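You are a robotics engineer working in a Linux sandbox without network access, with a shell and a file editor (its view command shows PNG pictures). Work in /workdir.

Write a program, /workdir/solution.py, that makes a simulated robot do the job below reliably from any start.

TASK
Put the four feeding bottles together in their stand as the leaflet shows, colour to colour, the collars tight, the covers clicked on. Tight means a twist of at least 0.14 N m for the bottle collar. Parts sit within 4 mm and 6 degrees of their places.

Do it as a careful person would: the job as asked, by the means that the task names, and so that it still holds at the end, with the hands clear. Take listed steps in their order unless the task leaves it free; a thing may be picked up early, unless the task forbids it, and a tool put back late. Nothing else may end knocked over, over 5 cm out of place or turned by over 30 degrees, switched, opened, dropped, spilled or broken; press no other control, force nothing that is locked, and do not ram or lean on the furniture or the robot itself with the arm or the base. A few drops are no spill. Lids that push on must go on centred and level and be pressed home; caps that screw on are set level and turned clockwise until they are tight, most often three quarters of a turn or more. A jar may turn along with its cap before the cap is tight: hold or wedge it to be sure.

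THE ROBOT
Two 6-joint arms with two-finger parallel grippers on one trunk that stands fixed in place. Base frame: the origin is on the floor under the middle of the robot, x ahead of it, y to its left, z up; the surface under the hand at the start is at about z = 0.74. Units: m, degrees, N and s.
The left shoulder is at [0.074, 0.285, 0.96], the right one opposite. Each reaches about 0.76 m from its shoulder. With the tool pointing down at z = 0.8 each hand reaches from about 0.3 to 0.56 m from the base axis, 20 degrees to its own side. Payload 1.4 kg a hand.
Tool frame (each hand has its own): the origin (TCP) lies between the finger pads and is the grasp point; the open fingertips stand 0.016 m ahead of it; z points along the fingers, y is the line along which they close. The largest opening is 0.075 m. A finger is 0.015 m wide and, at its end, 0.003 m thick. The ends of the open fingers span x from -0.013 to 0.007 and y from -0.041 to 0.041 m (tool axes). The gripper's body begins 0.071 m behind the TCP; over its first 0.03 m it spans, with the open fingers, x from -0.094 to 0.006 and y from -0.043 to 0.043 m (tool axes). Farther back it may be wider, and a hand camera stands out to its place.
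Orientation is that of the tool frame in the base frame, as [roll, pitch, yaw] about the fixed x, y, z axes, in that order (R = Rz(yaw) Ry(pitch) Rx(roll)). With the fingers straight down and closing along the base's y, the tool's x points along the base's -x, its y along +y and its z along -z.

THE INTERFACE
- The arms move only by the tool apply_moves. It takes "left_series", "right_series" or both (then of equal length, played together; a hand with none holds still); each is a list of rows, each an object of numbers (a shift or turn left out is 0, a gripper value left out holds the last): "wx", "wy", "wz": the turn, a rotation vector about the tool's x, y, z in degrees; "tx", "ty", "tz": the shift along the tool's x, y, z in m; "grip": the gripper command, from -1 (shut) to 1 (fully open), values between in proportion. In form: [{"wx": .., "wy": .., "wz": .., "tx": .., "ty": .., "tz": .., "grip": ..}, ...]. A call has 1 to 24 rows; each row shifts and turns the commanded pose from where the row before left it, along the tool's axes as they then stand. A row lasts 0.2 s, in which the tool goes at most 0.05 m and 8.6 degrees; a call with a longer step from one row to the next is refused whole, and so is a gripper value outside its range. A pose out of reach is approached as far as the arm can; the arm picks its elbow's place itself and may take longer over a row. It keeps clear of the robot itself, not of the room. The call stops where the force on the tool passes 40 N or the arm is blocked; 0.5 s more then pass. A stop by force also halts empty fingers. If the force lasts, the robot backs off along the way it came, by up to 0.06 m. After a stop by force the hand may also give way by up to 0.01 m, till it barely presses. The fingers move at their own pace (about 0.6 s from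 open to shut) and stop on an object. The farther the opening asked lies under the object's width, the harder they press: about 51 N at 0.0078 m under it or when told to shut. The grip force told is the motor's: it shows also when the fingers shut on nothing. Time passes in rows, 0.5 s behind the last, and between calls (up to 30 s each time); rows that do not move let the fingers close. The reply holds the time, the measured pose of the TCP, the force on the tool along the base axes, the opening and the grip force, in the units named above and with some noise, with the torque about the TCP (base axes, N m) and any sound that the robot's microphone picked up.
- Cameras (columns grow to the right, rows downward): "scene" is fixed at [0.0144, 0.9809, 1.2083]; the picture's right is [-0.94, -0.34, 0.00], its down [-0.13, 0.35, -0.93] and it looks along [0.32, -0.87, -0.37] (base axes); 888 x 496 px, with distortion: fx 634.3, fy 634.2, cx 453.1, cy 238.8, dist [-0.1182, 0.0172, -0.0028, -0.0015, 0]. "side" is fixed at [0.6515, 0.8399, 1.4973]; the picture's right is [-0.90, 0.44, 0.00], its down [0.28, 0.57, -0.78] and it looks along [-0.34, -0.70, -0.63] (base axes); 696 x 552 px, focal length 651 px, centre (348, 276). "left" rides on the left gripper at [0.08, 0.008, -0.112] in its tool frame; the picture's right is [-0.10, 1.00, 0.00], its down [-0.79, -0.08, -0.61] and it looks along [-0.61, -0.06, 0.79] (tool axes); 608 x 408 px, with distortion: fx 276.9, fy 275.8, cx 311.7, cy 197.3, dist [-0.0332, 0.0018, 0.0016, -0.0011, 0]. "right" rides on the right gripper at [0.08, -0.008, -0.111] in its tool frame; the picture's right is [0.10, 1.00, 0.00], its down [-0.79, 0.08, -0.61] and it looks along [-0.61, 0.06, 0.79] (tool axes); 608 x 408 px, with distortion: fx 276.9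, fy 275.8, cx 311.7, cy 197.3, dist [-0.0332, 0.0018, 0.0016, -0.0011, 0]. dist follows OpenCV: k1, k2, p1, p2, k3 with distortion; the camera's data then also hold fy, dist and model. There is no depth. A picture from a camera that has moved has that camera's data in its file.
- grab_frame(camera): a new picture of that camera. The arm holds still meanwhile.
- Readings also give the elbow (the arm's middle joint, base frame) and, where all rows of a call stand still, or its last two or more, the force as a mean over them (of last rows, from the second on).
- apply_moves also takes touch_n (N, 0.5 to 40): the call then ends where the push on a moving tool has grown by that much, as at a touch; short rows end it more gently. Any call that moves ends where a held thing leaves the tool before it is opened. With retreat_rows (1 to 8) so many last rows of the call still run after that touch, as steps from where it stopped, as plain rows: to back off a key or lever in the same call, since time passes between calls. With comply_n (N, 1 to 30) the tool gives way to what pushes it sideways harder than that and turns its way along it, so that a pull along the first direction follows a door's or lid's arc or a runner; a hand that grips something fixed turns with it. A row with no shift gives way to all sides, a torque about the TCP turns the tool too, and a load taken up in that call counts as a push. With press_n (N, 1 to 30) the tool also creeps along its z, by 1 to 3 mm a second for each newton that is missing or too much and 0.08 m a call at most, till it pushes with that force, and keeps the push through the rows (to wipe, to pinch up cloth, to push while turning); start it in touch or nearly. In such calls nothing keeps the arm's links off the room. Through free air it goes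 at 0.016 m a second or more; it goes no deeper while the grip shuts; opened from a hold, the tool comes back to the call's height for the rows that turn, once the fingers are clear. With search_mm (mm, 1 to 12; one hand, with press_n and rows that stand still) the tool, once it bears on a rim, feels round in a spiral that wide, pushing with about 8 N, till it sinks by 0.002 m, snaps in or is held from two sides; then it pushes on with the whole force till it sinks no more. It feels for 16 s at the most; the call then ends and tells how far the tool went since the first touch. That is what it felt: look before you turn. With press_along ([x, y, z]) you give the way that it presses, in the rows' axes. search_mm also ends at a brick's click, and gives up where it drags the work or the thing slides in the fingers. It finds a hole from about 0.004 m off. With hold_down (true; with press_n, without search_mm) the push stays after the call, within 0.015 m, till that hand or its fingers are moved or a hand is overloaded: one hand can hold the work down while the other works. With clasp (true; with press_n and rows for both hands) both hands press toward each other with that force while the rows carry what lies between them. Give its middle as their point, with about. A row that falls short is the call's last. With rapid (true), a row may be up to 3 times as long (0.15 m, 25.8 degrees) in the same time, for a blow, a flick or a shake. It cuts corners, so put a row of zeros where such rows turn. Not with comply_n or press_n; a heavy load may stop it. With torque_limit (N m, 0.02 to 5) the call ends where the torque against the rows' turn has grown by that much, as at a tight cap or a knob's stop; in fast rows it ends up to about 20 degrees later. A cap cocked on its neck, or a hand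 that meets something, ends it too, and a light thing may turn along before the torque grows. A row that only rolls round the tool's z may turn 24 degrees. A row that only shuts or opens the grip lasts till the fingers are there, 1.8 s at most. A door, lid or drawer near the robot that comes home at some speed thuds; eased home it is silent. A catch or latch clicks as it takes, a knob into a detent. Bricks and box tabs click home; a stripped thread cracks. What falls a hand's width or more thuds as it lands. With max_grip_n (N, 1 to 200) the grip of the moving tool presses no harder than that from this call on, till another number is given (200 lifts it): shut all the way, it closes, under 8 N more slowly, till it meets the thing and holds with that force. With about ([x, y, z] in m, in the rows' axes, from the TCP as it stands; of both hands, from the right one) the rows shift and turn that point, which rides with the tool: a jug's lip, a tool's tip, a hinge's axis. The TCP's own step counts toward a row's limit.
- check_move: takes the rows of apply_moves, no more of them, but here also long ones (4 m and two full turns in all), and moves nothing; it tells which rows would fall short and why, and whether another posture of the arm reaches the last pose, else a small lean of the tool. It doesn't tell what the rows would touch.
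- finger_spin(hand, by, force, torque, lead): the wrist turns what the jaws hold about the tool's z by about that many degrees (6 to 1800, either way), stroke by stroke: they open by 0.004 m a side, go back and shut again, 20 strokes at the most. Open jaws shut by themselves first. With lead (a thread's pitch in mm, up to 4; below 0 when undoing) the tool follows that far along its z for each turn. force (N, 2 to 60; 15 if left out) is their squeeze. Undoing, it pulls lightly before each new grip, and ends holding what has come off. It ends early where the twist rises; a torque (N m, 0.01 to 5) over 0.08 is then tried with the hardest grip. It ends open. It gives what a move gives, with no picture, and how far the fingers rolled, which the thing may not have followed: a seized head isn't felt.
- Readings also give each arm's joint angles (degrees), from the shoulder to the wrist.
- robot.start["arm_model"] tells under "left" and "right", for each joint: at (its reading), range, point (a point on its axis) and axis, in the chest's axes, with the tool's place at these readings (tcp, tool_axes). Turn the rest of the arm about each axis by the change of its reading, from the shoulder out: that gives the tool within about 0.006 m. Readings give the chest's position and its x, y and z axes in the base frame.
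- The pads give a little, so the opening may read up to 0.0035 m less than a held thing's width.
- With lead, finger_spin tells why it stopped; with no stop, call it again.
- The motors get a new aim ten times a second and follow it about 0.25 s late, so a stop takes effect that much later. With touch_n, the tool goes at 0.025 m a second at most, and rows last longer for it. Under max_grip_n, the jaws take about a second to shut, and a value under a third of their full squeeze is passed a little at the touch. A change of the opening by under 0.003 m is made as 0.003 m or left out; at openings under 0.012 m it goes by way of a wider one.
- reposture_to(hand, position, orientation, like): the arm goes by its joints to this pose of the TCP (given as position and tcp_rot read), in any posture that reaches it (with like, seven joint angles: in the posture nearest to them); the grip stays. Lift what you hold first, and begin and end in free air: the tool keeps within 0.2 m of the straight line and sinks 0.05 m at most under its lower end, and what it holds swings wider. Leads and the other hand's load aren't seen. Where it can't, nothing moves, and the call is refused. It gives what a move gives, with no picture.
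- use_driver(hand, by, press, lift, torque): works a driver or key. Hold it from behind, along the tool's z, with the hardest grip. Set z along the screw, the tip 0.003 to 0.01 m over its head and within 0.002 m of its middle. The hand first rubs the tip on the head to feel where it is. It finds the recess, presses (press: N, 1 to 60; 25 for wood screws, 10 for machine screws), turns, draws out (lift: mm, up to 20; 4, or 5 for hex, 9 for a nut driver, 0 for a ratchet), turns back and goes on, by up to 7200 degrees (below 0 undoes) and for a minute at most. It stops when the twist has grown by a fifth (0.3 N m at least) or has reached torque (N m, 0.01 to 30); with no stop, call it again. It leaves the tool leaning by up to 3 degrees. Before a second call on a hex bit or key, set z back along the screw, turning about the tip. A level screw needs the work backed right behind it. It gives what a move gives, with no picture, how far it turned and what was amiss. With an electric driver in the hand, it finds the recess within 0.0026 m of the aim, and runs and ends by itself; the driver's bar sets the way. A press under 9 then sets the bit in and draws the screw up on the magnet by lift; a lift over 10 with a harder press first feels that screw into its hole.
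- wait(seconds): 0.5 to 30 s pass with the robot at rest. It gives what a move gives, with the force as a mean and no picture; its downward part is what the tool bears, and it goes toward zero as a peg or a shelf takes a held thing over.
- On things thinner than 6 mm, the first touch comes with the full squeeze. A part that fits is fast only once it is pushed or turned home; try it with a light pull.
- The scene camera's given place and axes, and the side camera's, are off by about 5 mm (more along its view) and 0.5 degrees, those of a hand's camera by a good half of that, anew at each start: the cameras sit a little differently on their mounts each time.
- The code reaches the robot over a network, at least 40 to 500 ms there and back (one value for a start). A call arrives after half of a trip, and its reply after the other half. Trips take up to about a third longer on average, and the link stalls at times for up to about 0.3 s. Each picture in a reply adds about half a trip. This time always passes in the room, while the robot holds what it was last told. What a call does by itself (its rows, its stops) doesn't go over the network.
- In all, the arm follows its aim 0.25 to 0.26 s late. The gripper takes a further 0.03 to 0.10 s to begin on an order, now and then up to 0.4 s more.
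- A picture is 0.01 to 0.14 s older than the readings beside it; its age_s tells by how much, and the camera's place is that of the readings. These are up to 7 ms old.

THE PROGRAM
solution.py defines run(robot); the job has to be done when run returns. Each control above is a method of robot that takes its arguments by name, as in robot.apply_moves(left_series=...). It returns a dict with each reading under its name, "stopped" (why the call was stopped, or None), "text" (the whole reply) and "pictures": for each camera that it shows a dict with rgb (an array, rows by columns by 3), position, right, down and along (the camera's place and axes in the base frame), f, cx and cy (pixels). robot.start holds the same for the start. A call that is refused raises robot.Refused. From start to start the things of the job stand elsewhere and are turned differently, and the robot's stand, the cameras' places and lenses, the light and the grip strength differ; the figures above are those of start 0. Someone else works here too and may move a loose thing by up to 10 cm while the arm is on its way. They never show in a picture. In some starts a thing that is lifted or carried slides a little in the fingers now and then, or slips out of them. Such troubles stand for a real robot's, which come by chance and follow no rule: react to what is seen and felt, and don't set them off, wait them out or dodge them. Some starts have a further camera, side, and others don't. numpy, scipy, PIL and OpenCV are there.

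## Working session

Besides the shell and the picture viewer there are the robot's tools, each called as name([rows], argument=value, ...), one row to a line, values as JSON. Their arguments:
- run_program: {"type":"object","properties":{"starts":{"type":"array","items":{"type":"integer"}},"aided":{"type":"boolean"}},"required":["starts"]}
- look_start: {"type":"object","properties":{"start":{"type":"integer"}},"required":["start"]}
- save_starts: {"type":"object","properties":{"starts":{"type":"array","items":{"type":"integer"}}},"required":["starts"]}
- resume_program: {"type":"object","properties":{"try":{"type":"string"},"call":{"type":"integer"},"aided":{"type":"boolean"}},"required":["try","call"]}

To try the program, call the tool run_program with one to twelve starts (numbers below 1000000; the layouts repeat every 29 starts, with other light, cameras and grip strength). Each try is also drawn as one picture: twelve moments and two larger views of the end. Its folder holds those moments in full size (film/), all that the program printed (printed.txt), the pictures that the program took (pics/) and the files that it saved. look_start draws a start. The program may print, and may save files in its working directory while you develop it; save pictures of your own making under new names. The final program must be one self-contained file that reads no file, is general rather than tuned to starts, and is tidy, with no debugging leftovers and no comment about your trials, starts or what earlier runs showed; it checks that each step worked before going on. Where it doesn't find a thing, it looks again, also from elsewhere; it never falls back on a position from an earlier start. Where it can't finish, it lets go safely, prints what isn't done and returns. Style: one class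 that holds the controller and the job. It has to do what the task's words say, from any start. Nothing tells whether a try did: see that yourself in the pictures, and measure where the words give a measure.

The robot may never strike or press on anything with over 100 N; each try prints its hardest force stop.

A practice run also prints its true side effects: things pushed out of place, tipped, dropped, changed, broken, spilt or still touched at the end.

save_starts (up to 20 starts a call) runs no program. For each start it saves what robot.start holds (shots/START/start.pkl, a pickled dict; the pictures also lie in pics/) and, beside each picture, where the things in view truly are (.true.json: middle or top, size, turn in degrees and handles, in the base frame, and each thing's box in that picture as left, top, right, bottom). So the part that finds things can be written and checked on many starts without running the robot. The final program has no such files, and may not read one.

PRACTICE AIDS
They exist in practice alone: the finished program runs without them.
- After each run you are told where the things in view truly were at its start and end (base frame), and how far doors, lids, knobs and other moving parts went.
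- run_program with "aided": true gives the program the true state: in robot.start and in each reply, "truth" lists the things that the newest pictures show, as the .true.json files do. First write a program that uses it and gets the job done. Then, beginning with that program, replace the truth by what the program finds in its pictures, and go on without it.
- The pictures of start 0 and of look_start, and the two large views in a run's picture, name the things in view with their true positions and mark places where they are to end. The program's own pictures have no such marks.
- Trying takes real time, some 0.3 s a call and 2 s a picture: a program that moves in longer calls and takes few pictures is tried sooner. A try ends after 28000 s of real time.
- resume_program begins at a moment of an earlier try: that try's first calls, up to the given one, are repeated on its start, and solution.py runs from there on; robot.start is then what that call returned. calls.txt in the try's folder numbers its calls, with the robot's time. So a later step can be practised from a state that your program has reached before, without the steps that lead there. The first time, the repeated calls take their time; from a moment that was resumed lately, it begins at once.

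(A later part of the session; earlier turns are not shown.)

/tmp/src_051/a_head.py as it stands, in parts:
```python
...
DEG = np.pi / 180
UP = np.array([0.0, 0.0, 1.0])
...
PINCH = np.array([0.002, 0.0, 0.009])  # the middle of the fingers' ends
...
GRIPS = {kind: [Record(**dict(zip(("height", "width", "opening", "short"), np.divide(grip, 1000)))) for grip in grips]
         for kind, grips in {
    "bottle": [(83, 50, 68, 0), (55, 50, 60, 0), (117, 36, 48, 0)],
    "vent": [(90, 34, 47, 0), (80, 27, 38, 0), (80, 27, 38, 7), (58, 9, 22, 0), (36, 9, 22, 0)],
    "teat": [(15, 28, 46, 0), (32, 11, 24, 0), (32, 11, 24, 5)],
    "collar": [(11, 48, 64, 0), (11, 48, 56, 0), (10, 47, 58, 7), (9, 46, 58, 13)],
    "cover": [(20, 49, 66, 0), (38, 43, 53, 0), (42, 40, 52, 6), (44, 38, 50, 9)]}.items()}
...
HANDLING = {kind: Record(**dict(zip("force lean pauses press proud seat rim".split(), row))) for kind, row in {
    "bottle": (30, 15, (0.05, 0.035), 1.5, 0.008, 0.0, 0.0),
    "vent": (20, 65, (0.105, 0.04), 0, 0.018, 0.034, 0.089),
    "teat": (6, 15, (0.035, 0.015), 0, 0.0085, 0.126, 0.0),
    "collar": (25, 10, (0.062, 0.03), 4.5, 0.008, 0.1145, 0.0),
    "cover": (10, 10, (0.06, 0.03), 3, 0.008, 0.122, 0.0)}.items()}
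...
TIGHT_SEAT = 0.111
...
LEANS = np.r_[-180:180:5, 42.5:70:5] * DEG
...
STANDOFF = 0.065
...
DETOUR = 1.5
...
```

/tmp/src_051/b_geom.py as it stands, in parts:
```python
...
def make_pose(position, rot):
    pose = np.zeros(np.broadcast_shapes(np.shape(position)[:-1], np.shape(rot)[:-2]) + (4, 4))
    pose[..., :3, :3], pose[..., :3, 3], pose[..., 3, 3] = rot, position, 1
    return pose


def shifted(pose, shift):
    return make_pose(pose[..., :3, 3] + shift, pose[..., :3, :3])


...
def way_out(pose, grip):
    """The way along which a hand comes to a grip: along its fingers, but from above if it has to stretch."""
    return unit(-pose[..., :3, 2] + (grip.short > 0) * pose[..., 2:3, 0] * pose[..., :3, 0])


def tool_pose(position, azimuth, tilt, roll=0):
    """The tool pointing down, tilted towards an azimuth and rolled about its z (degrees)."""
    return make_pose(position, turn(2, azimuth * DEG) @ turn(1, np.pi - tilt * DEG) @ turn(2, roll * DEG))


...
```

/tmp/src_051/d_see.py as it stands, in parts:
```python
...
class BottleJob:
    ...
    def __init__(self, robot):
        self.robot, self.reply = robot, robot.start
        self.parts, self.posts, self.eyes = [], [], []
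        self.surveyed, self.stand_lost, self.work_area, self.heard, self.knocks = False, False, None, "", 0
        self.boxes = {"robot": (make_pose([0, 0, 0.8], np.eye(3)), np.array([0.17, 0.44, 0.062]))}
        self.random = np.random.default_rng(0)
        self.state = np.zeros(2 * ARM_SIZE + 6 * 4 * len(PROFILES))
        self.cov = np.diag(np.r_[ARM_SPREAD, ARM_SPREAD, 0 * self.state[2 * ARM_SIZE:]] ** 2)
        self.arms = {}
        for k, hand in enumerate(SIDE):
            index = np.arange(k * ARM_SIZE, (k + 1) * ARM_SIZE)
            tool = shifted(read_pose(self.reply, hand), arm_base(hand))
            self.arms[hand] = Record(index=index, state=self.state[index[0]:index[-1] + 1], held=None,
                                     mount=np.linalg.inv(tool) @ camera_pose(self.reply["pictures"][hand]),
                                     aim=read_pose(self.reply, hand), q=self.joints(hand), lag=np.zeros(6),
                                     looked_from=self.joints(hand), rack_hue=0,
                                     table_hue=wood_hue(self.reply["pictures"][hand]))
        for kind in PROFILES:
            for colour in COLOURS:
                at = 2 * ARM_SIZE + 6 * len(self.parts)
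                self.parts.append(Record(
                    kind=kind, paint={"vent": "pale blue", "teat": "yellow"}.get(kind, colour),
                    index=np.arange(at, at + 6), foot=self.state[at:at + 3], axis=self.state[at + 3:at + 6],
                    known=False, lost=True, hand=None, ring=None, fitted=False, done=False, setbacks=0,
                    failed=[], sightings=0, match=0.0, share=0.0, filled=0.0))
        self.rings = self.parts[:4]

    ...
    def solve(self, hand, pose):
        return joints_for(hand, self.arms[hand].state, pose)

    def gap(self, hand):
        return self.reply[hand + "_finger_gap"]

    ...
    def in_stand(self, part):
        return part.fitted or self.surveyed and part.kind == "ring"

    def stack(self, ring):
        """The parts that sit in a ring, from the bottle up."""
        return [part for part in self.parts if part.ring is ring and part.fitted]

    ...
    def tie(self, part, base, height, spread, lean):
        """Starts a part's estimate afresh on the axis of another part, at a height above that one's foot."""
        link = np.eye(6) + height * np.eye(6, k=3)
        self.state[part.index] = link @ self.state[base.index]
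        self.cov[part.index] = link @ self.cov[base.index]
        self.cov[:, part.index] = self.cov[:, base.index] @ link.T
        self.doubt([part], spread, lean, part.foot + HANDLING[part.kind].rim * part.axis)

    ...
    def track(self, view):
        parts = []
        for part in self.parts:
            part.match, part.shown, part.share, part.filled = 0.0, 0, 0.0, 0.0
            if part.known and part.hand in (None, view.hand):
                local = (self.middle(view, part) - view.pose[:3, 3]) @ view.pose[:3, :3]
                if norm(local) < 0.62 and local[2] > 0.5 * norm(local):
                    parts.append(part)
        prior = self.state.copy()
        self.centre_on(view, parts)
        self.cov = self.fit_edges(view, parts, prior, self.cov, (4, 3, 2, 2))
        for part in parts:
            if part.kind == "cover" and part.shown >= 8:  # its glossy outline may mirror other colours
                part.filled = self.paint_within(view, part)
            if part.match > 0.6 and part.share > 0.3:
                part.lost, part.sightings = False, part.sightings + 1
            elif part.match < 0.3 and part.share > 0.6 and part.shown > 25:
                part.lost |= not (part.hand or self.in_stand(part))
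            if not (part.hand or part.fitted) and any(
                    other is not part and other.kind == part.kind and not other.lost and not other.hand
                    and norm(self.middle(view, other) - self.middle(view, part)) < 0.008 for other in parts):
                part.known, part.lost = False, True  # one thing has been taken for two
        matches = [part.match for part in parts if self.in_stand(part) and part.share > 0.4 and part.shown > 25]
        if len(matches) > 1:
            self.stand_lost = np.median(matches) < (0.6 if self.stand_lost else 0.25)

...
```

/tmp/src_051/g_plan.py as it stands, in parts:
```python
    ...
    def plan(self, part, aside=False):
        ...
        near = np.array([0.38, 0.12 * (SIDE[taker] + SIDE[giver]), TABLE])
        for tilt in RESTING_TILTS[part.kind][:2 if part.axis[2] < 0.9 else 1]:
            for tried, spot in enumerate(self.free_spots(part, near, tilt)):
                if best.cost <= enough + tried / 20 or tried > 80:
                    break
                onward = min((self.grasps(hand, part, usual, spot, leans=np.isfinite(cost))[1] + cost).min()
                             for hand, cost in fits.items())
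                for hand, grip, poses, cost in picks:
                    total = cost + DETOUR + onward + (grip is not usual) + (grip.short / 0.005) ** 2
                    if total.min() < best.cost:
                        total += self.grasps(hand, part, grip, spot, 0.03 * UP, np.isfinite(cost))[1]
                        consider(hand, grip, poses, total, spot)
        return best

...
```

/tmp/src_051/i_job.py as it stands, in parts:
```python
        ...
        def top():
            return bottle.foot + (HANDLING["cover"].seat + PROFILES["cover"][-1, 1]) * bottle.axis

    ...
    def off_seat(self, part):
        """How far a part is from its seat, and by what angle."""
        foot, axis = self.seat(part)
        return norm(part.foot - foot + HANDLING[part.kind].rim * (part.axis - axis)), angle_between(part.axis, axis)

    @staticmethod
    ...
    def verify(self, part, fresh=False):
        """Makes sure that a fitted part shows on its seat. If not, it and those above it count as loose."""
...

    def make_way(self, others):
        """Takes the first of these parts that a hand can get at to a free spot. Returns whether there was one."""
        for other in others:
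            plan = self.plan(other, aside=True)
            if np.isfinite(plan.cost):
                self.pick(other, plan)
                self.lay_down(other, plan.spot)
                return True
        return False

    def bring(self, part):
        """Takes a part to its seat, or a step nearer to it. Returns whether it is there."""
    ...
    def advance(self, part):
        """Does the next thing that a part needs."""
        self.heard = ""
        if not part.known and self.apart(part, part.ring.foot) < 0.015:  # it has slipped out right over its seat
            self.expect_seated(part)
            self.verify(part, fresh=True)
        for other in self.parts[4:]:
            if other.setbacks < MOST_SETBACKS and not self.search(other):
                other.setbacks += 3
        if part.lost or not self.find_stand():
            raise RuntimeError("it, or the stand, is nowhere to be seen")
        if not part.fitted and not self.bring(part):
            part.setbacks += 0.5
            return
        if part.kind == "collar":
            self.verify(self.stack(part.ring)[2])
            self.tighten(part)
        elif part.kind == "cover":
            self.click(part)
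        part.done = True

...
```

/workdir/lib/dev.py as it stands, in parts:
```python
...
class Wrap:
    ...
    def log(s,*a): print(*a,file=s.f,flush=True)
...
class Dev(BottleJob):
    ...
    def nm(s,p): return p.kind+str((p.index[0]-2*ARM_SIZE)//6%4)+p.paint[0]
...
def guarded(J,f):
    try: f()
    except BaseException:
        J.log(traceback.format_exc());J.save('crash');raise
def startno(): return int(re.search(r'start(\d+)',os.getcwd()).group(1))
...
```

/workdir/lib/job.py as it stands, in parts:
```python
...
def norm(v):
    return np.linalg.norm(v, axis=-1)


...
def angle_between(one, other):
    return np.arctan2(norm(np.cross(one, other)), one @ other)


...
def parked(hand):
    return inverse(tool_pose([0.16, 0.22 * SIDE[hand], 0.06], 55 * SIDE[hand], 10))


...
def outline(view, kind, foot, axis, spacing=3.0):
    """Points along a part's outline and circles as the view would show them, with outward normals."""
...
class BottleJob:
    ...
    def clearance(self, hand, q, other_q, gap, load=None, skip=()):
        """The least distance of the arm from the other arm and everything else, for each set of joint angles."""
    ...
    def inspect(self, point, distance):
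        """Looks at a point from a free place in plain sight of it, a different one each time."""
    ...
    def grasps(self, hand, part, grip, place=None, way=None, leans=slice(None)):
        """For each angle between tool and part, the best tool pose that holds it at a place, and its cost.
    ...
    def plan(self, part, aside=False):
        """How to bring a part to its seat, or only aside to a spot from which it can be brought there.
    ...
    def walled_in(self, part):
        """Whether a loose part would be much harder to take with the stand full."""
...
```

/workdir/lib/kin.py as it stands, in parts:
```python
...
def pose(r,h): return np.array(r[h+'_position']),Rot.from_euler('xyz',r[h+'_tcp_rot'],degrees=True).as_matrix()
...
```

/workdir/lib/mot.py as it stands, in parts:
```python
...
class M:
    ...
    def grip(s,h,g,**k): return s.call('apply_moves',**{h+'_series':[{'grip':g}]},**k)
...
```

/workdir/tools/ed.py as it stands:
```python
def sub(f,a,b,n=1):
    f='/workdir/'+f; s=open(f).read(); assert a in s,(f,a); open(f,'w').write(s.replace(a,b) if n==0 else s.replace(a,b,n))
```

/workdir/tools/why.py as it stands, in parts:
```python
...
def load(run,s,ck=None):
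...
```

```bash
cd /workdir && python3 - <<'E'
import sys;sys.path.insert(0,'tools')
from ed import sub
sub('src/a_head.py',"(11, 48, 56, 0), (10, 47, 58, 7)","(11, 48, 56, 0), (13, 47, 58, 1), (10, 47, 58, 7)")
sub('src/d_see.py',"failed=[], sightings=0, match","failed=[], sightings=0, missed=False, match")
sub('src/d_see.py',"part.lost, part.sightings = False, part.sightings + 1","part.lost, part.missed, part.sightings = False, False, part.sightings + 1")
sub('src/d_see.py',"""                part.lost |= not (part.hand or self.in_stand(part))
""","""                part.lost |= not (part.hand or self.in_stand(part))
                part.missed = True
""")
sub('src/i_job.py',"""        return norm(part.foot - foot + HANDLING[part.kind].rim * (part.axis - axis)), angle_between(part.axis, axis)
""","""        shift = part.foot - foot + HANDLING[part.kind].rim * (part.axis - axis)
        if part.kind == "collar":  # it may be anywhere along its thread
            shift[2] -= np.clip(shift[2], TIGHT_SEAT - HANDLING["collar"].seat, 0)
        return norm(shift), angle_between(part.axis, axis)
""")
sub('src/i_job.py',"""    def make_way(self, others):""","""    def verify_teat(self, collar):
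        \"\"\"Makes sure that the teat stands out of a collar, which centres it and may hide much of its outline.\"\"\"
        bottle, _, teat = self.stack(collar.ring)[:3]
        for _ in range(6):
            if teat.match > 0.5:
                return
            self.tie(teat, bottle, HANDLING["teat"].seat, 0.0015, 0.015)
            self.inspect(teat.foot + GRIPS["teat"][0].height * teat.axis, 0.2)
        raise RuntimeError("the teat does not show in it")

    def make_way(self, others):""")
sub('src/i_job.py',"""            self.verify(self.stack(part.ring)[2])
""","""            self.verify_teat(part)
""")
sub('src/i_job.py',"""        if not part.fitted and not self.bring(part):""","""        for top in self.stack(part.ring)[-1:]:
            if top.missed:  # it may have been knocked off since it was fitted
                self.verify(top, fresh=True)
        if not part.fitted and not self.bring(part):""")
E
tools/build.sh; awk 'length>120' lib/job.py
cat > /tmp/w.py <<'E'
import sys;sys.path.insert(0,'/workdir/lib');sys.path.insert(0,'/workdir/tools')
from why import *
for run,s in (('028',37),('029',66),('034',95),('040',124),('052',153)):
    J=load(run,s)
    p=[q for q in J.parts if J.nm(q)=='collar1b'][0];print(run,s,p.foot*1e3,J.walled_in(p))
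    print('   ',*['h%.0f s%.0f: %.1f lean %.1f|'%(g.height*1e3,g.short*1e3,(c:=J.grasps('left',p,g)[1]).min(),LEANS[c.argmin()]/DEG) for g in GRIPS['collar']])
    r=J.plan(p,True);print('    plan',r.cost,r.grip,r.pose[:3,2],r.spot, 'elbow',J.solve('left',r.pose)[2]/DEG,'room',J.clearance('left',J.solve('left',r.pose)[None],parked('right'),.058))
E
python3 /tmp/w.py
```

```text
028 37 [689.96  35.4  739.82] True
    h11 s0: inf lean -180.0| h11 s0: inf lean -180.0| h13 s1: 27.6 lean 50.0| h10 s7: 25.9 lean 50.0| h9 s13: 27.1 lean 47.5|
    plan 33.24260026183743 namespace(height=np.float64(0.013), width=np.float64(0.047), opening=np.float64(0.058), short=np.float64(0.001)) [ 0.59 -0.49 -0.64] (array([0.69, 0.49, 0.74]), array([0., 0., 1.])) elbow 30.065209972382934 room [0.]
029 66 [690.79  34.83 739.85] True
    h11 s0: inf lean -180.0| h11 s0: inf lean -180.0| h13 s1: inf lean -180.0| h10 s7: 26.3 lean 50.0| h9 s13: 48.4 lean 50.0|
    plan 33.81070865011016 namespace(height=np.float64(0.01), width=np.float64(0.047), opening=np.float64(0.058), short=np.float64(0.007)) [ 0.59 -0.49 -0.64] (array([0.69, 0.49, 0.74]), array([0., 0., 1.])) elbow 33.57167513202833 room [0.]
034 95 [690.52  36.59 739.75] True
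    h11 s0: inf lean -180.0| h11 s0: inf lean -180.0| h13 s1: 27.3 lean 50.0| h10 s7: 45.9 lean 50.0| h9 s13: 27.0 lean 47.5|
    plan 32.96033531962583 namespace(height=np.float64(0.013), width=np.float64(0.047), opening=np.float64(0.058), short=np.float64(0.001)) [ 0.59 -0.49 -0.64] (array([0.69, 0.49, 0.74]), array([0., 0., 1.])) elbow 30.848081423763 room [0.]
040 124 [690.24  37.87 739.8 ] True
    h11 s0: inf lean -180.0| h11 s0: inf lean -180.0| h13 s1: 27.5 lean 50.0| h10 s7: 25.9 lean 50.0| h9 s13: 27.2 lean 47.5|
    plan 33.0134127333204 namespace(height=np.float64(0.013), width=np.float64(0.047), opening=np.float64(0.058), short=np.float64(0.001)) [ 0.59 -0.49 -0.64] (array([0.66, 0.49, 0.74]), array([0., 0., 1.])) elbow 30.268868850403805 room [0.]
052 153 [688.31  37.46 739.78] True
    h11 s0: inf lean -180.0| h11 s0: inf lean -180.0| h13 s1: 27.2 lean 50.0| h10 s7: 45.9 lean 50.0| h9 s13: 27.0 lean 47.5|
    plan 32.76777617444478 namespace(height=np.float64(0.013), width=np.float64(0.047), opening=np.float64(0.058), short=np.float64(0.001)) [ 0.59 -0.49 -0.64] (array([0.66, 0.49, 0.74]), array([0., 0., 1.])) elbow 30.92067851411267 room [0.]
```

```bash
cd /workdir && cat > /tmp/w.py <<'E'
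import sys;sys.path.insert(0,'/workdir/lib');sys.path.insert(0,'/workdir/tools')
from why import *
for run,s in (('029',66),('052',153)):
    J=load(run,s);h='left'
    p=[q for q in J.parts if J.nm(q)=='collar1b'][0];print(run,s,p.foot*1e3,J.rings[1].foot*1e3)
    for H,short in ((13,1),(15,1),(12,4)):
      g=Record(height=H/1e3,short=short/1e3)
      for tilt in (47.5,50,52.5):
        o=''
        for az in (-35,-40,-45,-50):
            R=tool_pose(np.zeros(3),az,tilt);P=make_pose(p.foot+g.height*UP-R[:3,:3]@(PINCH+[0,0,g.short]),R[:3,:3])
            W=STANDOFF*way_out(P,g);q=J.solve(h,shifted(P[None],np.array([[0],[.2],[.55],[1]])*W))
            room=J.clearance(h,q,parked('right'),.058)
            o+=' | %d e%.0f '%(az,q[:,2].min()/DEG)+','.join('%.0f'%(r*1e3) for r in room)
        print(H,short,tilt,o)
E
python3 /tmp/w.py
```

```text
029 66 [690.79  34.83 739.85] [533.38  89.87 740.03]
13 1 47.5  | -35 e13 -8,-2,17,44 | -40 e13 4,5,20,46 | -45 e13 0,3,20,45 | -50 e13 -2,1,18,44
13 1 50  | -35 e32 -8,-6,11,38 | -40 e27 1,5,15,38 | -45 e13 1,5,15,38 | -50 e13 -1,3,17,40
13 1 52.5  | -35 e41 -8,-8,5,31 | -40 e38 -6,4,9,31 | -45 e32 -6,4,9,31 | -50 e20 -8,4,12,32
15 1 47.5  | -35 e13 -8,-1,19,46 | -40 e13 4,5,22,48 | -45 e13 1,3,22,47 | -50 e13 -2,2,20,46
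15 1 50  | -35 e32 -8,-5,12,40 | -40 e27 3,5,17,40 | -45 e13 3,5,17,40 | -50 e13 1,3,19,42
15 1 52.5  | -35 e41 -8,-8,6,33 | -40 e38 -4,4,11,33 | -45 e32 -4,4,10,33 | -50 e21 -6,5,13,34
12 4 47.5  | -35 e21 -8,-1,18,45 | -40 e13 4,5,22,46 | -45 e13 0,4,21,46 | -50 e13 -2,2,19,45
12 4 50  | -35 e35 -8,-6,11,39 | -40 e31 1,4,15,39 | -45 e22 2,4,14,39 | -50 e13 -0,5,17,40
12 4 52.5  | -35 e43 -8,-9,5,32 | -40 e40 -5,2,8,31 | -45 e35 -5,1,8,31 | -50 e26 -7,5,11,32
052 153 [688.31  37.46 739.78] [531.19  91.78 740.06]
13 1 47.5  | -35 e21 -7,-2,17,44 | -40 e13 4,5,20,46 | -45 e13 2,3,20,45 | -50 e13 -1,1,19,45
13 1 50  | -35 e35 -8,-6,11,38 | -40 e31 0,5,15,38 | -45 e22 1,5,15,38 | -50 e13 -2,4,17,40
13 1 52.5  | -35 e43 -8,-8,5,31 | -40 e40 -6,4,9,31 | -45 e35 -6,3,8,31 | -50 e26 -8,4,11,32
15 1 47.5  | -35 e21 -7,-0,19,46 | -40 e13 4,5,22,47 | -45 e13 2,4,22,47 | -50 e13 -1,2,21,47
15 1 50  | -35 e35 -8,-5,12,40 | -40 e31 2,5,17,40 | -45 e22 3,5,16,40 | -50 e13 0,4,19,41
15 1 52.5  | -35 e43 -8,-8,6,33 | -40 e40 -4,4,10,33 | -45 e35 -4,4,10,33 | -50 e26 -6,5,13,34
12 4 47.5  | -35 e26 -8,-1,18,45 | -40 e15 5,5,21,46 | -45 e13 2,5,21,46 | -50 e13 -0,3,20,46
12 4 50  | -35 e38 -8,-6,12,39 | -40 e34 1,4,14,39 | -45 e27 2,4,14,38 | -50 e13 -1,5,17,40
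12 4 52.5  | -35 e45 -8,-8,5,32 | -40 e42 -5,1,8,31 | -45 e37 -5,1,8,31 | -50 e29 -8,4,11,32
```

```bash
cd /workdir && python3 - <<'E'
import sys;sys.path.insert(0,'tools')
from ed import sub
sub('src/a_head.py',"(13, 47, 58, 1), (10, 47, 58, 7)","(12.5, 47, 58, 2), (10, 47, 58, 8)")
sub('src/g_plan.py',"""                    total = cost + DETOUR + onward + (grip is not usual) + (grip.short / 0.005) ** 2
""","""                    risk = (grip.short / 0.006) ** 5  # fingers that stop short of its middle squeeze a round part away
                    total = cost + DETOUR + onward + (grip is not usual) + risk
""")
E
tools/build.sh; awk 'length>120' lib/job.py
cat > /tmp/w.py <<'E'
import sys;sys.path.insert(0,'/workdir/lib');sys.path.insert(0,'/workdir/tools')
from why import *
for run,s,ck in (('028',37,None),('029',66,None),('034',95,None),('040',124,None),('052',153,None),('052',153,'83')):
    J=load(run,s,ck)
    p=[q for q in J.parts if J.nm(q)=='collar1b'][0];print(run,s,p.foot*1e3,J.walled_in(p))
    print('   ',*['h%.0f s%.0f: %.1f lean %.1f|'%(g.height*1e3,g.short*1e3,(c:=J.grasps('left',p,g)[1]).min(),LEANS[c.argmin()]/DEG) for g in GRIPS['collar']])
    r=J.plan(p,True);print('    plan %.1f'%r.cost,r.grip.short,r.pose[:3,2],r.spot[0], 'elbow %.1f'%(J.solve('left',r.pose)[2]/DEG),'room',1e3*J.clearance('left',J.solve('left',r.pose)[None],parked('right'),.058))
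E
python3 /tmp/w.py; grep -E "^CHECKPOINT|^STEP" runs/052_start155/log.txt | tail -8 | cut -c1-80
```

```text
028 37 [689.96  35.4  739.82] True
    h11 s0: inf lean -180.0| h11 s0: inf lean -180.0| h12 s2: 27.0 lean 50.0| h10 s8: 45.5 lean 50.0| h9 s13: 27.1 lean 47.5|
    plan 32.6 0.002 [ 0.59 -0.49 -0.64] [0.69 0.49 0.74] elbow 31.1 room [0.61]
029 66 [690.79  34.83 739.85] True
    h11 s0: inf lean -180.0| h11 s0: inf lean -180.0| h12 s2: 28.3 lean 50.0| h10 s8: 25.9 lean 50.0| h9 s13: 48.4 lean 50.0|
    plan 33.9 0.002 [ 0.59 -0.49 -0.64] [0.69 0.49 0.74] elbow 28.5 room [0.68]
034 95 [690.52  36.59 739.75] True
    h11 s0: inf lean -180.0| h11 s0: inf lean -180.0| h12 s2: 26.8 lean 50.0| h10 s8: 45.5 lean 50.0| h9 s13: 27.0 lean 47.5|
    plan 32.4 0.002 [ 0.59 -0.49 -0.64] [0.69 0.49 0.74] elbow 31.9 room [0.5]
040 124 [690.24  37.87 739.8 ] True
    h11 s0: inf lean -180.0| h11 s0: inf lean -180.0| h12 s2: 26.9 lean 50.0| h10 s8: 45.6 lean 50.0| h9 s13: 27.2 lean 47.5|
    plan 32.4 0.002 [ 0.59 -0.49 -0.64] [0.66 0.49 0.74] elbow 31.3 room [0.59]
052 153 [688.31  37.46 739.78] True
    h11 s0: inf lean -180.0| h11 s0: inf lean -180.0| h12 s2: 26.7 lean 50.0| h10 s8: 45.6 lean 50.0| h9 s13: 27.0 lean 47.5|
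    plan 32.2 0.002 [ 0.59 -0.49 -0.64] [0.66 0.49 0.74] elbow 31.9 room [0.51]
052 153 [687.73  38.25 739.77] True
    h11 s0: inf lean -180.0| h11 s0: inf lean -180.0| h12 s2: 26.7 lean 50.0| h10 s8: 29.6 lean 52.5| h9 s13: 26.9 lean 47.5|
    plan 32.5 0.002 [ 0.59 -0.49 -0.64] [0.69 0.46 0.74] elbow 31.9 room [0.51]
STEP teat3y ring green setbacks 0 t 579 cpu 144 [ 543.65 -305.79  740.19] [0. 0.
CHECKPOINT 404 404
STEP collar3g ring green setbacks 0 t 615 cpu 149 [ 451.92 -237.85  739.85] [0. 
CHECKPOINT 493 493
STEP collar0p ring pink setbacks 0 t 763 cpu 159 [ 263.88 -193.06  739.81] [0. 0
CHECKPOINT 581 581
STEP collar2y ring yellow setbacks 0 t 901 cpu 167 [ 578.42 -158.58  739.95] [0.
CHECKPOINT crash 673
```

```bash
cd /workdir && cat > solution.py <<'E'
import sys;sys.path.insert(0,'/workdir/lib')
from dev import *
class Forced(Dev):
    keep=0
    def verify_teat(s,c):
        t=s.stack(c.ring)[2];s.log(' TEAT before m%.2f s%.2f'%(t.match,t.share));t.match=0;n=s.npic
        try: super().verify_teat(c)
        finally: s.log(' TEAT after',s.npic-n,'looks m%.2f s%.2f'%(t.match,t.share))
    def advance(s,p):
        for t in s.stack(p.ring)[-1:]: s.log(' MISSED',s.nm(t),t.missed);t.missed=True
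        super().advance(p)
class Far(Dev):
    keep=0
    def lay_down(s,p,planned=None):
        if p.kind=='collar': print('holds the collar',p.foot*1e3,s.gap(p.hand))
        super().lay_down(p,planned)
        if p.kind=='collar': s.cap=0
def run(robot):
    far=startno()%29==8
    J=(Far if far else Forced)(robot);J.cap=200 if far else 3000
    try: guarded(J,J.run)
    except SystemError: pass
E
```

```text
(no output)
```

run_program(starts=[155,153,95,66,37,124,8], aided=true)

```text
start 155: the program ran to its end; ended at 1473 s after 964 calls; force stops 0; side effects: none; picture: runs/053_start155/film.png
truly, at the start (base frame, m): bottle stand middle [0.41, 0.166, 0.758], turned -88.0 degrees; feeding bottle middle [0.354, 0.567, 0.802], turned -111.0 degrees; vent tube middle [0.264, 0.24, 0.755], turned 31.0 degrees; latex teat middle [0.321, -0.302, 0.76], turned 159.0 degrees; feeding bottle middle [0.546, 0.342, 0.802], turned -67.0 degrees; vent tube middle [0.333, 0.11, 0.755], turned -88.0 degrees; latex teat middle [0.315, -0.095, 0.76], turned -25.0 degrees; feeding bottle middle [0.435, 0.423, 0.802], turned -52.0 degrees; vent tube middle [0.342, -0.015, 0.751], turned -103.0 degrees; latex teat middle [0.231, 0.142, 0.76], turned 78.0 degrees; feeding bottle middle [0.482, 0.542, 0.802], turned 66.0 degrees; vent tube middle [0.205, -0.069, 0.751], turned 18.0 degrees; latex teat middle [0.544, -0.306, 0.76], turned 147.0 degrees; bottle collar middle [0.265, -0.193, 0.75], turned 40.0 degrees; teat cover middle [0.567, -0.051, 0.765], turned 160.0 degrees; bottle collar middle [0.515, 0.096, 0.75], turned 90.0 degrees
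truly, at the end (base frame, m): bottle stand middle [0.41, 0.166, 0.758], turned -88.0 degrees; feeding bottle middle [0.41, 0.301, 0.81], turned -149.0 degrees; vent tube middle [0.411, 0.302, 0.831], turned -60.0 degrees; latex teat middle [0.415, 0.12, 0.894], turned 96.0 degrees; feeding bottle middle [0.413, 0.212, 0.81], turned 151.0 degrees; latex teat middle [0.414, 0.213, 0.894], turned -100.0 degrees; feeding bottle middle [0.416, 0.12, 0.81], turned 91.0 degrees; vent tube middle [0.419, 0.033, 0.831], turned 12.0 degrees; feeding bottle middle [0.419, 0.032, 0.81], turned -121.0 degrees; vent tube middle [0.415, 0.12, 0.831], turned 29.0 degrees; latex teat middle [0.419, 0.033, 0.894], turned 81.0 degrees; bottle collar middle [0.41, 0.301, 0.87], turned -148.0 degrees; teat cover middle [0.41, 0.301, 0.896], turned 160.0 degrees; bottle collar middle [0.413, 0.212, 0.87], turned -161.0 degrees; teat cover middle [0.413, 0.212, 0.896], turned -133.0 degrees; bottle collar middle [0.416, 0.12, 0.87], turned 87.0 degrees
All four bottles are put together.

start 153: the program ran to its end; ended at 163 s after 110 calls; force stops 0; side effects: none; picture: runs/053_start153/film.png
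truly, at the start (base frame, m): bottle stand middle [0.516, 0.044, 0.758], turned -91.0 degrees; feeding bottle middle [0.502, 0.504, 0.802], turned 113.0 degrees; vent tube middle [0.411, 0.199, 0.755], turned -26.0 degrees; latex teat middle [0.435, -0.3, 0.76], turned 120.0 degrees; feeding bottle middle [0.415, 0.421, 0.802], turned 43.0 degrees; vent tube middle [0.619, 0.158, 0.751], turned 91.0 degrees; latex teat middle [0.72, -0.053, 0.76], turned -128.0 degrees; feeding bottle middle [0.655, 0.35, 0.802], turned 130.0 degrees; vent tube middle [0.329, 0.146, 0.755], turned -65.0 degrees; latex teat middle [0.412, -0.096, 0.76], turned 46.0 degrees; feeding bottle middle [0.478, 0.309, 0.802], turned -86.0 degrees; vent tube middle [0.628, 0.251, 0.751], turned 20.0 degrees; latex teat middle [0.369, -0.013, 0.76], turned 101.0 degrees; bottle collar middle [0.685, -0.165, 0.75], turned 60.0 degrees; teat cover middle [0.545, -0.387, 0.765], turned -67.0 degrees; bottle collar middle [0.678, 0.034, 0.75], turned -41.0 degrees
truly, at the end (base frame, m): bottle stand middle [0.516, 0.044, 0.758], turned -91.0 degrees; feeding bottle middle [0.502, 0.504, 0.802], turned 113.0 degrees; vent tube middle [0.411, 0.199, 0.755], turned -26.0 degrees; latex teat middle [0.435, -0.3, 0.76], turned 120.0 degrees; feeding bottle middle [0.415, 0.421, 0.802], turned 43.0 degrees; vent tube middle [0.617, 0.456, 0.751], turned 180.0 degrees; latex teat middle [0.72, -0.053, 0.76], turned -128.0 degrees; feeding bottle middle [0.655, 0.35, 0.802], turned 130.0 degrees; vent tube middle [0.329, 0.146, 0.755], turned -65.0 degrees; latex teat middle [0.412, -0.096, 0.76], turned 46.0 degrees; feeding bottle middle [0.478, 0.309, 0.802], turned -86.0 degrees; vent tube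 middle [0.628, 0.251, 0.751], turned 20.0 degrees; latex teat middle [0.369, -0.013, 0.76], turned 101.0 degrees; bottle collar middle [0.685, -0.165, 0.75], turned 60.0 degrees; teat cover middle [0.545, -0.387, 0.765], turned -67.0 degrees; bottle collar middle [0.677, 0.455, 0.75], turned 9.0 degrees
holds the collar [12.62 -1.15 25.16] 0.0469

start 95: the program ran to its end; ended at 157 s after 109 calls; force stops 0; side effects: none; picture: runs/053_start95/film.png
truly, at the start (base frame, m): bottle stand middle [0.516, 0.044, 0.758], turned -91.0 degrees; feeding bottle middle [0.502, 0.504, 0.802], turned 113.0 degrees; vent tube middle [0.411, 0.199, 0.755], turned -26.0 degrees; latex teat middle [0.434, -0.3, 0.76], turned 120.0 degrees; feeding bottle middle [0.415, 0.42, 0.802], turned 43.0 degrees; vent tube middle [0.619, 0.158, 0.751], turned 91.0 degrees; latex teat middle [0.72, -0.053, 0.76], turned -128.0 degrees; feeding bottle middle [0.655, 0.349, 0.802], turned 130.0 degrees; vent tube middle [0.329, 0.146, 0.755], turned -65.0 degrees; latex teat middle [0.412, -0.096, 0.76], turned 46.0 degrees; feeding bottle middle [0.478, 0.309, 0.802], turned -86.0 degrees; vent tube middle [0.628, 0.25, 0.751], turned 20.0 degrees; latex teat middle [0.369, -0.013, 0.76], turned 101.0 degrees; bottle collar middle [0.685, -0.166, 0.75], turned 60.0 degrees; teat cover middle [0.544, -0.387, 0.765], turned -67.0 degrees; bottle collar middle [0.678, 0.034, 0.75], turned -41.0 degrees
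truly, at the end (base frame, m): bottle stand middle [0.516, 0.044, 0.758], turned -91.0 degrees; feeding bottle middle [0.502, 0.504, 0.802], turned 113.0 degrees; vent tube middle [0.411, 0.199, 0.755], turned -26.0 degrees; latex teat middle [0.434, -0.3, 0.76], turned 120.0 degrees; feeding bottle middle [0.415, 0.42, 0.802], turned 43.0 degrees; vent tube middle [0.62, 0.456, 0.751], turned 179.0 degrees; latex teat middle [0.72, -0.053, 0.76], turned -128.0 degrees; feeding bottle middle [0.655, 0.349, 0.802], turned 130.0 degrees; vent tube middle [0.329, 0.146, 0.755], turned -65.0 degrees; latex teat middle [0.412, -0.096, 0.76], turned 46.0 degrees; feeding bottle middle [0.478, 0.309, 0.802], turned -86.0 degrees; vent tube middle [0.628, 0.25, 0.751], turned 20.0 degrees; latex teat middle [0.369, -0.013, 0.76], turned 101.0 degrees; bottle collar middle [0.685, -0.166, 0.75], turned 60.0 degrees; teat cover middle [0.544, -0.387, 0.765], turned -67.0 degrees; bottle collar middle [0.682, 0.457, 0.75], turned 9.0 degrees
holds the collar [ 8.58  0.14 18.24] 0.047

start 66: the program ran to its end; ended at 189 s after 126 calls; force stops 0; side effects: none; picture: runs/053_start66/film.png
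truly, at the start (base frame, m): bottle stand middle [0.516, 0.044, 0.758], turned -91.0 degrees; feeding bottle middle [0.502, 0.504, 0.802], turned 113.0 degrees; vent tube middle [0.411, 0.199, 0.755], turned -26.0 degrees; latex teat middle [0.434, -0.3, 0.76], turned 120.0 degrees; feeding bottle middle [0.415, 0.42, 0.802], turned 43.0 degrees; vent tube middle [0.619, 0.158, 0.751], turned 91.0 degrees; latex teat middle [0.72, -0.053, 0.76], turned -128.0 degrees; feeding bottle middle [0.655, 0.349, 0.802], turned 130.0 degrees; vent tube middle [0.329, 0.146, 0.755], turned -65.0 degrees; latex teat middle [0.412, -0.096, 0.76], turned 46.0 degrees; feeding bottle middle [0.478, 0.309, 0.802], turned -86.0 degrees; vent tube middle [0.628, 0.25, 0.751], turned 20.0 degrees; latex teat middle [0.369, -0.013, 0.76], turned 101.0 degrees; bottle collar middle [0.685, -0.166, 0.75], turned 60.0 degrees; teat cover middle [0.544, -0.387, 0.765], turned -67.0 degrees; bottle collar middle [0.678, 0.034, 0.75], turned -41.0 degrees
truly, at the end (base frame, m): bottle stand middle [0.516, 0.044, 0.758], turned -91.0 degrees; feeding bottle middle [0.502, 0.504, 0.802], turned 113.0 degrees; vent tube middle [0.411, 0.199, 0.755], turned -26.0 degrees; latex teat middle [0.434, -0.3, 0.76], turned 120.0 degrees; feeding bottle middle [0.415, 0.42, 0.802], turned 43.0 degrees; vent tube middle [0.62, 0.457, 0.751], turned 87.0 degrees; latex teat middle [0.72, -0.053, 0.76], turned -128.0 degrees; feeding bottle middle [0.655, 0.349, 0.802], turned 130.0 degrees; vent tube middle [0.329, 0.146, 0.755], turned -65.0 degrees; latex teat middle [0.412, -0.096, 0.76], turned 46.0 degrees; feeding bottle middle [0.478, 0.309, 0.802], turned -86.0 degrees; vent tube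 middle [0.628, 0.25, 0.751], turned 20.0 degrees; latex teat middle [0.369, -0.013, 0.76], turned 101.0 degrees; bottle collar middle [0.685, -0.166, 0.75], turned 60.0 degrees; teat cover middle [0.544, -0.387, 0.765], turned -67.0 degrees; bottle collar middle [0.708, 0.251, 0.75], turned -1.0 degrees
The bottle for the pink ring: it does not show in the fingers.
holds the collar [ 6.64 -0.07 19.99] 0.0468

start 37: the program ran to its end; ended at 231 s after 123 calls; force stops 0; side effects: none; picture: runs/053_start37/film.png
truly, at the start (base frame, m): bottle stand middle [0.516, 0.044, 0.758], turned -91.0 degrees; feeding bottle middle [0.502, 0.504, 0.802], turned 113.0 degrees; vent tube middle [0.411, 0.199, 0.755], turned -26.0 degrees; latex teat middle [0.435, -0.3, 0.76], turned 120.0 degrees; feeding bottle middle [0.415, 0.421, 0.802], turned 43.0 degrees; vent tube middle [0.619, 0.158, 0.751], turned 91.0 degrees; latex teat middle [0.72, -0.053, 0.76], turned -128.0 degrees; feeding bottle middle [0.655, 0.35, 0.802], turned 130.0 degrees; vent tube middle [0.329, 0.146, 0.755], turned -65.0 degrees; latex teat middle [0.412, -0.096, 0.76], turned 46.0 degrees; feeding bottle middle [0.478, 0.309, 0.802], turned -86.0 degrees; vent tube middle [0.628, 0.251, 0.751], turned 20.0 degrees; latex teat middle [0.369, -0.013, 0.76], turned 101.0 degrees; bottle collar middle [0.685, -0.165, 0.75], turned 60.0 degrees; teat cover middle [0.545, -0.387, 0.765], turned -67.0 degrees; bottle collar middle [0.678, 0.034, 0.75], turned -41.0 degrees
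truly, at the end (base frame, m): bottle stand middle [0.516, 0.044, 0.758], turned -91.0 degrees; feeding bottle middle [0.502, 0.504, 0.802], turned 113.0 degrees; vent tube middle [0.411, 0.199, 0.755], turned -26.0 degrees; latex teat middle [0.435, -0.3, 0.76], turned 120.0 degrees; feeding bottle middle [0.415, 0.421, 0.802], turned 43.0 degrees; vent tube middle [0.616, 0.454, 0.751], turned 180.0 degrees; latex teat middle [0.72, -0.053, 0.76], turned -128.0 degrees; feeding bottle middle [0.655, 0.35, 0.802], turned 130.0 degrees; vent tube middle [0.329, 0.146, 0.755], turned -65.0 degrees; latex teat middle [0.412, -0.096, 0.76], turned 46.0 degrees; feeding bottle middle [0.478, 0.309, 0.802], turned -86.0 degrees; vent tube middle [0.628, 0.251, 0.751], turned 20.0 degrees; latex teat middle [0.369, -0.013, 0.76], turned 101.0 degrees; bottle collar middle [0.685, -0.165, 0.75], turned 60.0 degrees; teat cover middle [0.545, -0.387, 0.765], turned -67.0 degrees; bottle collar middle [0.681, 0.454, 0.75], turned 8.0 degrees
holds the collar [13.1  -1.07 18.96] 0.0468

start 124: the program ran to its end; ended at 179 s after 110 calls; force stops 0; side effects: none; picture: runs/053_start124/film.png
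truly, at the start (base frame, m): bottle stand middle [0.516, 0.044, 0.758], turned -91.0 degrees; feeding bottle middle [0.502, 0.504, 0.802], turned 113.0 degrees; vent tube middle [0.411, 0.199, 0.755], turned -26.0 degrees; latex teat middle [0.435, -0.3, 0.76], turned 120.0 degrees; feeding bottle middle [0.415, 0.421, 0.802], turned 43.0 degrees; vent tube middle [0.619, 0.158, 0.751], turned 91.0 degrees; latex teat middle [0.72, -0.053, 0.76], turned -128.0 degrees; feeding bottle middle [0.655, 0.35, 0.802], turned 130.0 degrees; vent tube middle [0.329, 0.146, 0.755], turned -65.0 degrees; latex teat middle [0.412, -0.096, 0.76], turned 46.0 degrees; feeding bottle middle [0.478, 0.309, 0.802], turned -86.0 degrees; vent tube middle [0.628, 0.251, 0.751], turned 20.0 degrees; latex teat middle [0.369, -0.013, 0.76], turned 101.0 degrees; bottle collar middle [0.685, -0.165, 0.75], turned 60.0 degrees; teat cover middle [0.545, -0.387, 0.765], turned -67.0 degrees; bottle collar middle [0.678, 0.034, 0.75], turned -41.0 degrees
truly, at the end (base frame, m): bottle stand middle [0.516, 0.044, 0.758], turned -91.0 degrees; feeding bottle middle [0.502, 0.504, 0.802], turned 113.0 degrees; vent tube middle [0.411, 0.199, 0.755], turned -26.0 degrees; latex teat middle [0.435, -0.3, 0.76], turned 120.0 degrees; feeding bottle middle [0.415, 0.421, 0.802], turned 43.0 degrees; vent tube middle [0.633, 0.451, 0.751], turned -176.0 degrees; latex teat middle [0.72, -0.053, 0.76], turned -128.0 degrees; feeding bottle middle [0.655, 0.35, 0.802], turned 130.0 degrees; vent tube middle [0.329, 0.146, 0.755], turned -65.0 degrees; latex teat middle [0.412, -0.096, 0.76], turned 46.0 degrees; feeding bottle middle [0.478, 0.309, 0.802], turned -86.0 degrees; vent tube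 middle [0.628, 0.251, 0.751], turned 20.0 degrees; latex teat middle [0.369, -0.013, 0.76], turned 101.0 degrees; bottle collar middle [0.685, -0.165, 0.75], turned 60.0 degrees; teat cover middle [0.545, -0.387, 0.765], turned -67.0 degrees; bottle collar middle [0.714, 0.244, 0.75], turned -11.0 degrees
holds the collar [13.52  0.8  21.44] 0.047

start 8: the program ran to its end; ended at 186 s after 127 calls; force stops 0; side effects: none; picture: runs/053_start8/film.png
truly, at the start (base frame, m): bottle stand middle [0.516, 0.044, 0.758], turned -91.0 degrees; feeding bottle middle [0.502, 0.504, 0.802], turned 113.0 degrees; vent tube middle [0.411, 0.199, 0.755], turned -26.0 degrees; latex teat middle [0.435, -0.3, 0.76], turned 120.0 degrees; feeding bottle middle [0.415, 0.421, 0.802], turned 43.0 degrees; vent tube middle [0.619, 0.158, 0.751], turned 91.0 degrees; latex teat middle [0.72, -0.053, 0.76], turned -128.0 degrees; feeding bottle middle [0.655, 0.35, 0.802], turned 130.0 degrees; vent tube middle [0.329, 0.146, 0.755], turned -65.0 degrees; latex teat middle [0.412, -0.096, 0.76], turned 46.0 degrees; feeding bottle middle [0.478, 0.309, 0.802], turned -86.0 degrees; vent tube middle [0.628, 0.251, 0.751], turned 20.0 degrees; latex teat middle [0.369, -0.013, 0.76], turned 101.0 degrees; bottle collar middle [0.685, -0.165, 0.75], turned 60.0 degrees; teat cover middle [0.545, -0.387, 0.765], turned -67.0 degrees; bottle collar middle [0.678, 0.034, 0.75], turned -41.0 degrees
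truly, at the end (base frame, m): bottle stand middle [0.516, 0.044, 0.758], turned -91.0 degrees; feeding bottle middle [0.502, 0.504, 0.802], turned 113.0 degrees; vent tube middle [0.411, 0.199, 0.755], turned -26.0 degrees; latex teat middle [0.435, -0.3, 0.76], turned 120.0 degrees; feeding bottle middle [0.415, 0.421, 0.802], turned 43.0 degrees; vent tube middle [0.619, 0.456, 0.751], turned 180.0 degrees; latex teat middle [0.72, -0.053, 0.76], turned -128.0 degrees; feeding bottle middle [0.655, 0.35, 0.802], turned 130.0 degrees; vent tube middle [0.329, 0.146, 0.755], turned -65.0 degrees; latex teat middle [0.412, -0.096, 0.76], turned 46.0 degrees; feeding bottle middle [0.478, 0.309, 0.802], turned -86.0 degrees; vent tube middle [0.628, 0.251, 0.751], turned 20.0 degrees; latex teat middle [0.369, -0.013, 0.76], turned 101.0 degrees; bottle collar middle [0.685, -0.165, 0.75], turned 60.0 degrees; teat cover middle [0.545, -0.387, 0.765], turned -67.0 degrees; bottle collar middle [0.683, 0.457, 0.75], turned 9.0 degrees
holds the collar [ 9.3  -0.4  20.91] 0.047
```

```bash
cd /workdir && cp lib/job.py solution.py; grep -E "TEAT|MISSED|TROUBLE" runs/053_start155/log.txt | tr '\n' ';'; echo; grep -A1 "MISSED" runs/053_start155/log.txt | wc -l; grep "VERIFY" runs/053_start155/log.txt | awk '{print $2,$(NF-5),$(NF-4),$(NF-3),$(NF-2),$(NF-1)}' | grep -E "m0\.[0-6]" | head; for s in 153 66 8; do echo $s; awk '/PLAN.*collar/{f=1} f' runs/053_start$s/log.txt | grep -E "PLAN|HOLD|TROUBLE|look" | head -9 | cut -c1-150; done
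```

```text
 MISSED bottle3g False; MISSED bottle0p False; MISSED bottle1b False; MISSED bottle2y False; MISSED vent2p False; MISSED vent1p False; MISSED vent3p False; MISSED vent0p False; MISSED teat3y False; TEAT before m1.00 s0.55; TEAT after 1 looks m0.92 s0.57; MISSED teat2y False; TEAT before m0.76 s0.55; TEAT after 1 looks m1.00 s0.51; MISSED teat0y False; TEAT before m0.67 s0.41; TEAT after 1 looks m0.68 s0.40; MISSED teat1y False; TEAT before m1.00 s0.49; TEAT after 1 looks m0.98 s0.57; MISSED collar2y False; MISSED collar0p False; MISSED collar1b False; MISSED collar3g False;
47
bottle1b m0.64 s0.65 f0.00 TILT 0/0
teat3y m0.62 s0.77 f0.00 TILT 0/1
cover1b 1.89 1.99 99.96] m0.53 s0.79
153
 PLAN 32.5 collar1b left h12 z [ 0.59 -0.49 -0.64] lean 50 (array([0.69, 0.46, 0.74]), array([0., 0., 1.])) cpu 1.5
  look 31 #84 left teay85 colp91 colb100 covp31 covy89 covg53
  look 32 #87 left teay80 colp69 colb79 covy83 covg59
  look 33 #96 left teay72 colp74 colb64 covy90 covg70
 HOLD collar1b [12.62 -1.15 25.16] [-82.07  -0.13 -57.13] m0.84 s0.86 g46.9 TILT 0/5 SLID [-2.94 -1.17  5.01] 4
  look 34 #98 left boty78 venp71 colb86
 HOLD collar1b [12.34 -1.15 25.32] [-81.49   0.13 -57.96] m0.86 s0.87 g46.9 TILT 4/1
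  look 35 #101 left boty73 venp56 colb84
 HOLD collar1b [12.77 -0.94 25.01] [-82.04  -0.02 -57.17] m0.84 s0.85 g46.9 TILT 4/1
66
 PLAN 34.2 collar1b left h12 z [ 0.59 -0.49 -0.64] lean 50 (array([0.72, 0.25, 0.74]), array([0., 0., 1.])) cpu 1.5
  look 31 #93 left teay87 colp98 colb99 covp78 covy89 covg75
  look 32 #96 left teay86 colp73 colb75 covy82 covg80
  look 33 #107 left teay79 colp71 colb79 covp62 covy88 covg69
 HOLD collar1b [ 6.64 -0.07 19.99] [-79.58   0.05 -60.55] m0.79 s0.84 g46.8 TILT 1/2 SLID [-2.7  -0.06  2.46] 3
  look 34 #109 left boty86 venp75 colb81
 HOLD collar1b [ 5.86 -0.31 20.87] [-79.45  -0.03 -60.72] m0.81 s0.83 g46.8 TILT 2/1
  look 35 #114 left boty65 venp72 colb80
 HOLD collar1b [ 5.52 -0.48 21.34] [-79.29   0.01 -60.94] m0.81 s0.82 g46.8 TILT 4/1
8
 PLAN 33.1 collar1b left h12 z [ 0.59 -0.49 -0.64] lean 50 (array([0.69, 0.46, 0.74]), array([0., 0., 1.])) cpu 1.3
  look 35 #95 left teay89 colp100 colb100 covp85 covy91 covg68
  look 36 #100 left teay91 colp73 colb79 covy96 covg78
  look 37 #109 left teay82 colp73 colb23 covy88 covg73
 HOLD collar1b [ 9.3  -0.4  20.91] [-76.09   0.77 -64.89] m0.88 s0.82 g47.0 TILT 0/1 SLID [-4.46 -0.3   0.98] 1
  look 38 #111 left boty66 venp81 colb87
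 HOLD collar1b [ 9.42 -0.3  20.9 ] [-76.46   0.54 -64.44] m0.88 s0.82 g47.0 TILT 1/1
  look 39 #115 left boty60 venp73 colb88
 HOLD collar1b [ 9.44 -0.26 20.86] [-76.51   0.4  -64.39] m0.88 s0.82 g47.0 TILT 0/0
```

```bash
cd /workdir && cp lib/job.py solution.py && cp solution.py /tmp/solution_054.py && rm -rf /tmp/src_054 && cp -r src /tmp/src_054 && python3 -c "import ast;ast.parse(open('solution.py').read())" && head -12 solution.py && diff /tmp/solution_051.py solution.py
```

```text
"""Puts four feeding bottles together in their stand.

Every part is a turned shape. The hand cameras find the parts by colour and outline, and one Kalman
filter keeps their poses together with the errors of the arms' readings. Each part is then picked
up, measured in the fingers, fitted and checked, in the order of the leaflet.
"""
from itertools import product
from types import SimpleNamespace as Record

import cv2
import numpy as np
from scipy.spatial.transform import Rotation
93c93
<     "collar": [(11, 48, 64, 0), (11, 48, 56, 0), (10, 47, 58, 7), (9, 46, 58, 13)],
---
>     "collar": [(11, 48, 64, 0), (11, 48, 56, 0), (12.5, 47, 58, 2), (10, 47, 58, 8), (9, 46, 58, 13)],
565c565
<                     failed=[], sightings=0, match=0.0, share=0.0, filled=0.0))
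---
>                     failed=[], sightings=0, missed=False, match=0.0, share=0.0, filled=0.0))
787c787
<                 part.lost, part.sightings = False, part.sightings + 1
---
>                 part.lost, part.missed, part.sightings = False, False, part.sightings + 1
789a790
>                 part.missed = True
1341c1342,1343
<                     total = cost + DETOUR + onward + (grip is not usual) + (grip.short / 0.005) ** 2
---
>                     risk = (grip.short / 0.006) ** 5  # fingers that stop short of its middle squeeze a round part away
>                     total = cost + DETOUR + onward + (grip is not usual) + risk
1699c1701,1704
<         return norm(part.foot - foot + HANDLING[part.kind].rim * (part.axis - axis)), angle_between(part.axis, axis)
---
>         shift = part.foot - foot + HANDLING[part.kind].rim * (part.axis - axis)
>         if part.kind == "collar":  # it may be anywhere along its thread
>             shift[2] -= np.clip(shift[2], TIGHT_SEAT - HANDLING["collar"].seat, 0)
>         return norm(shift), angle_between(part.axis, axis)
1740a1746,1755
>     def verify_teat(self, collar):
>         """Makes sure that the teat stands out of a collar, which centres it and may hide much of its outline."""
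>         bottle, _, teat = self.stack(collar.ring)[:3]
>         for _ in range(6):
>             if teat.match > 0.5:
>                 return
>             self.tie(teat, bottle, HANDLING["teat"].seat, 0.0015, 0.015)
>             self.inspect(teat.foot + GRIPS["teat"][0].height * teat.axis, 0.2)
>         raise RuntimeError("the teat does not show in it")
> 
1789a1805,1807
>         for top in self.stack(part.ring)[-1:]:
>             if top.missed:  # it may have been knocked off since it was fitted
>                 self.verify(top, fresh=True)
1794c1812
<             self.verify(self.stack(part.ring)[2])
---
>             self.verify_teat(part)
```

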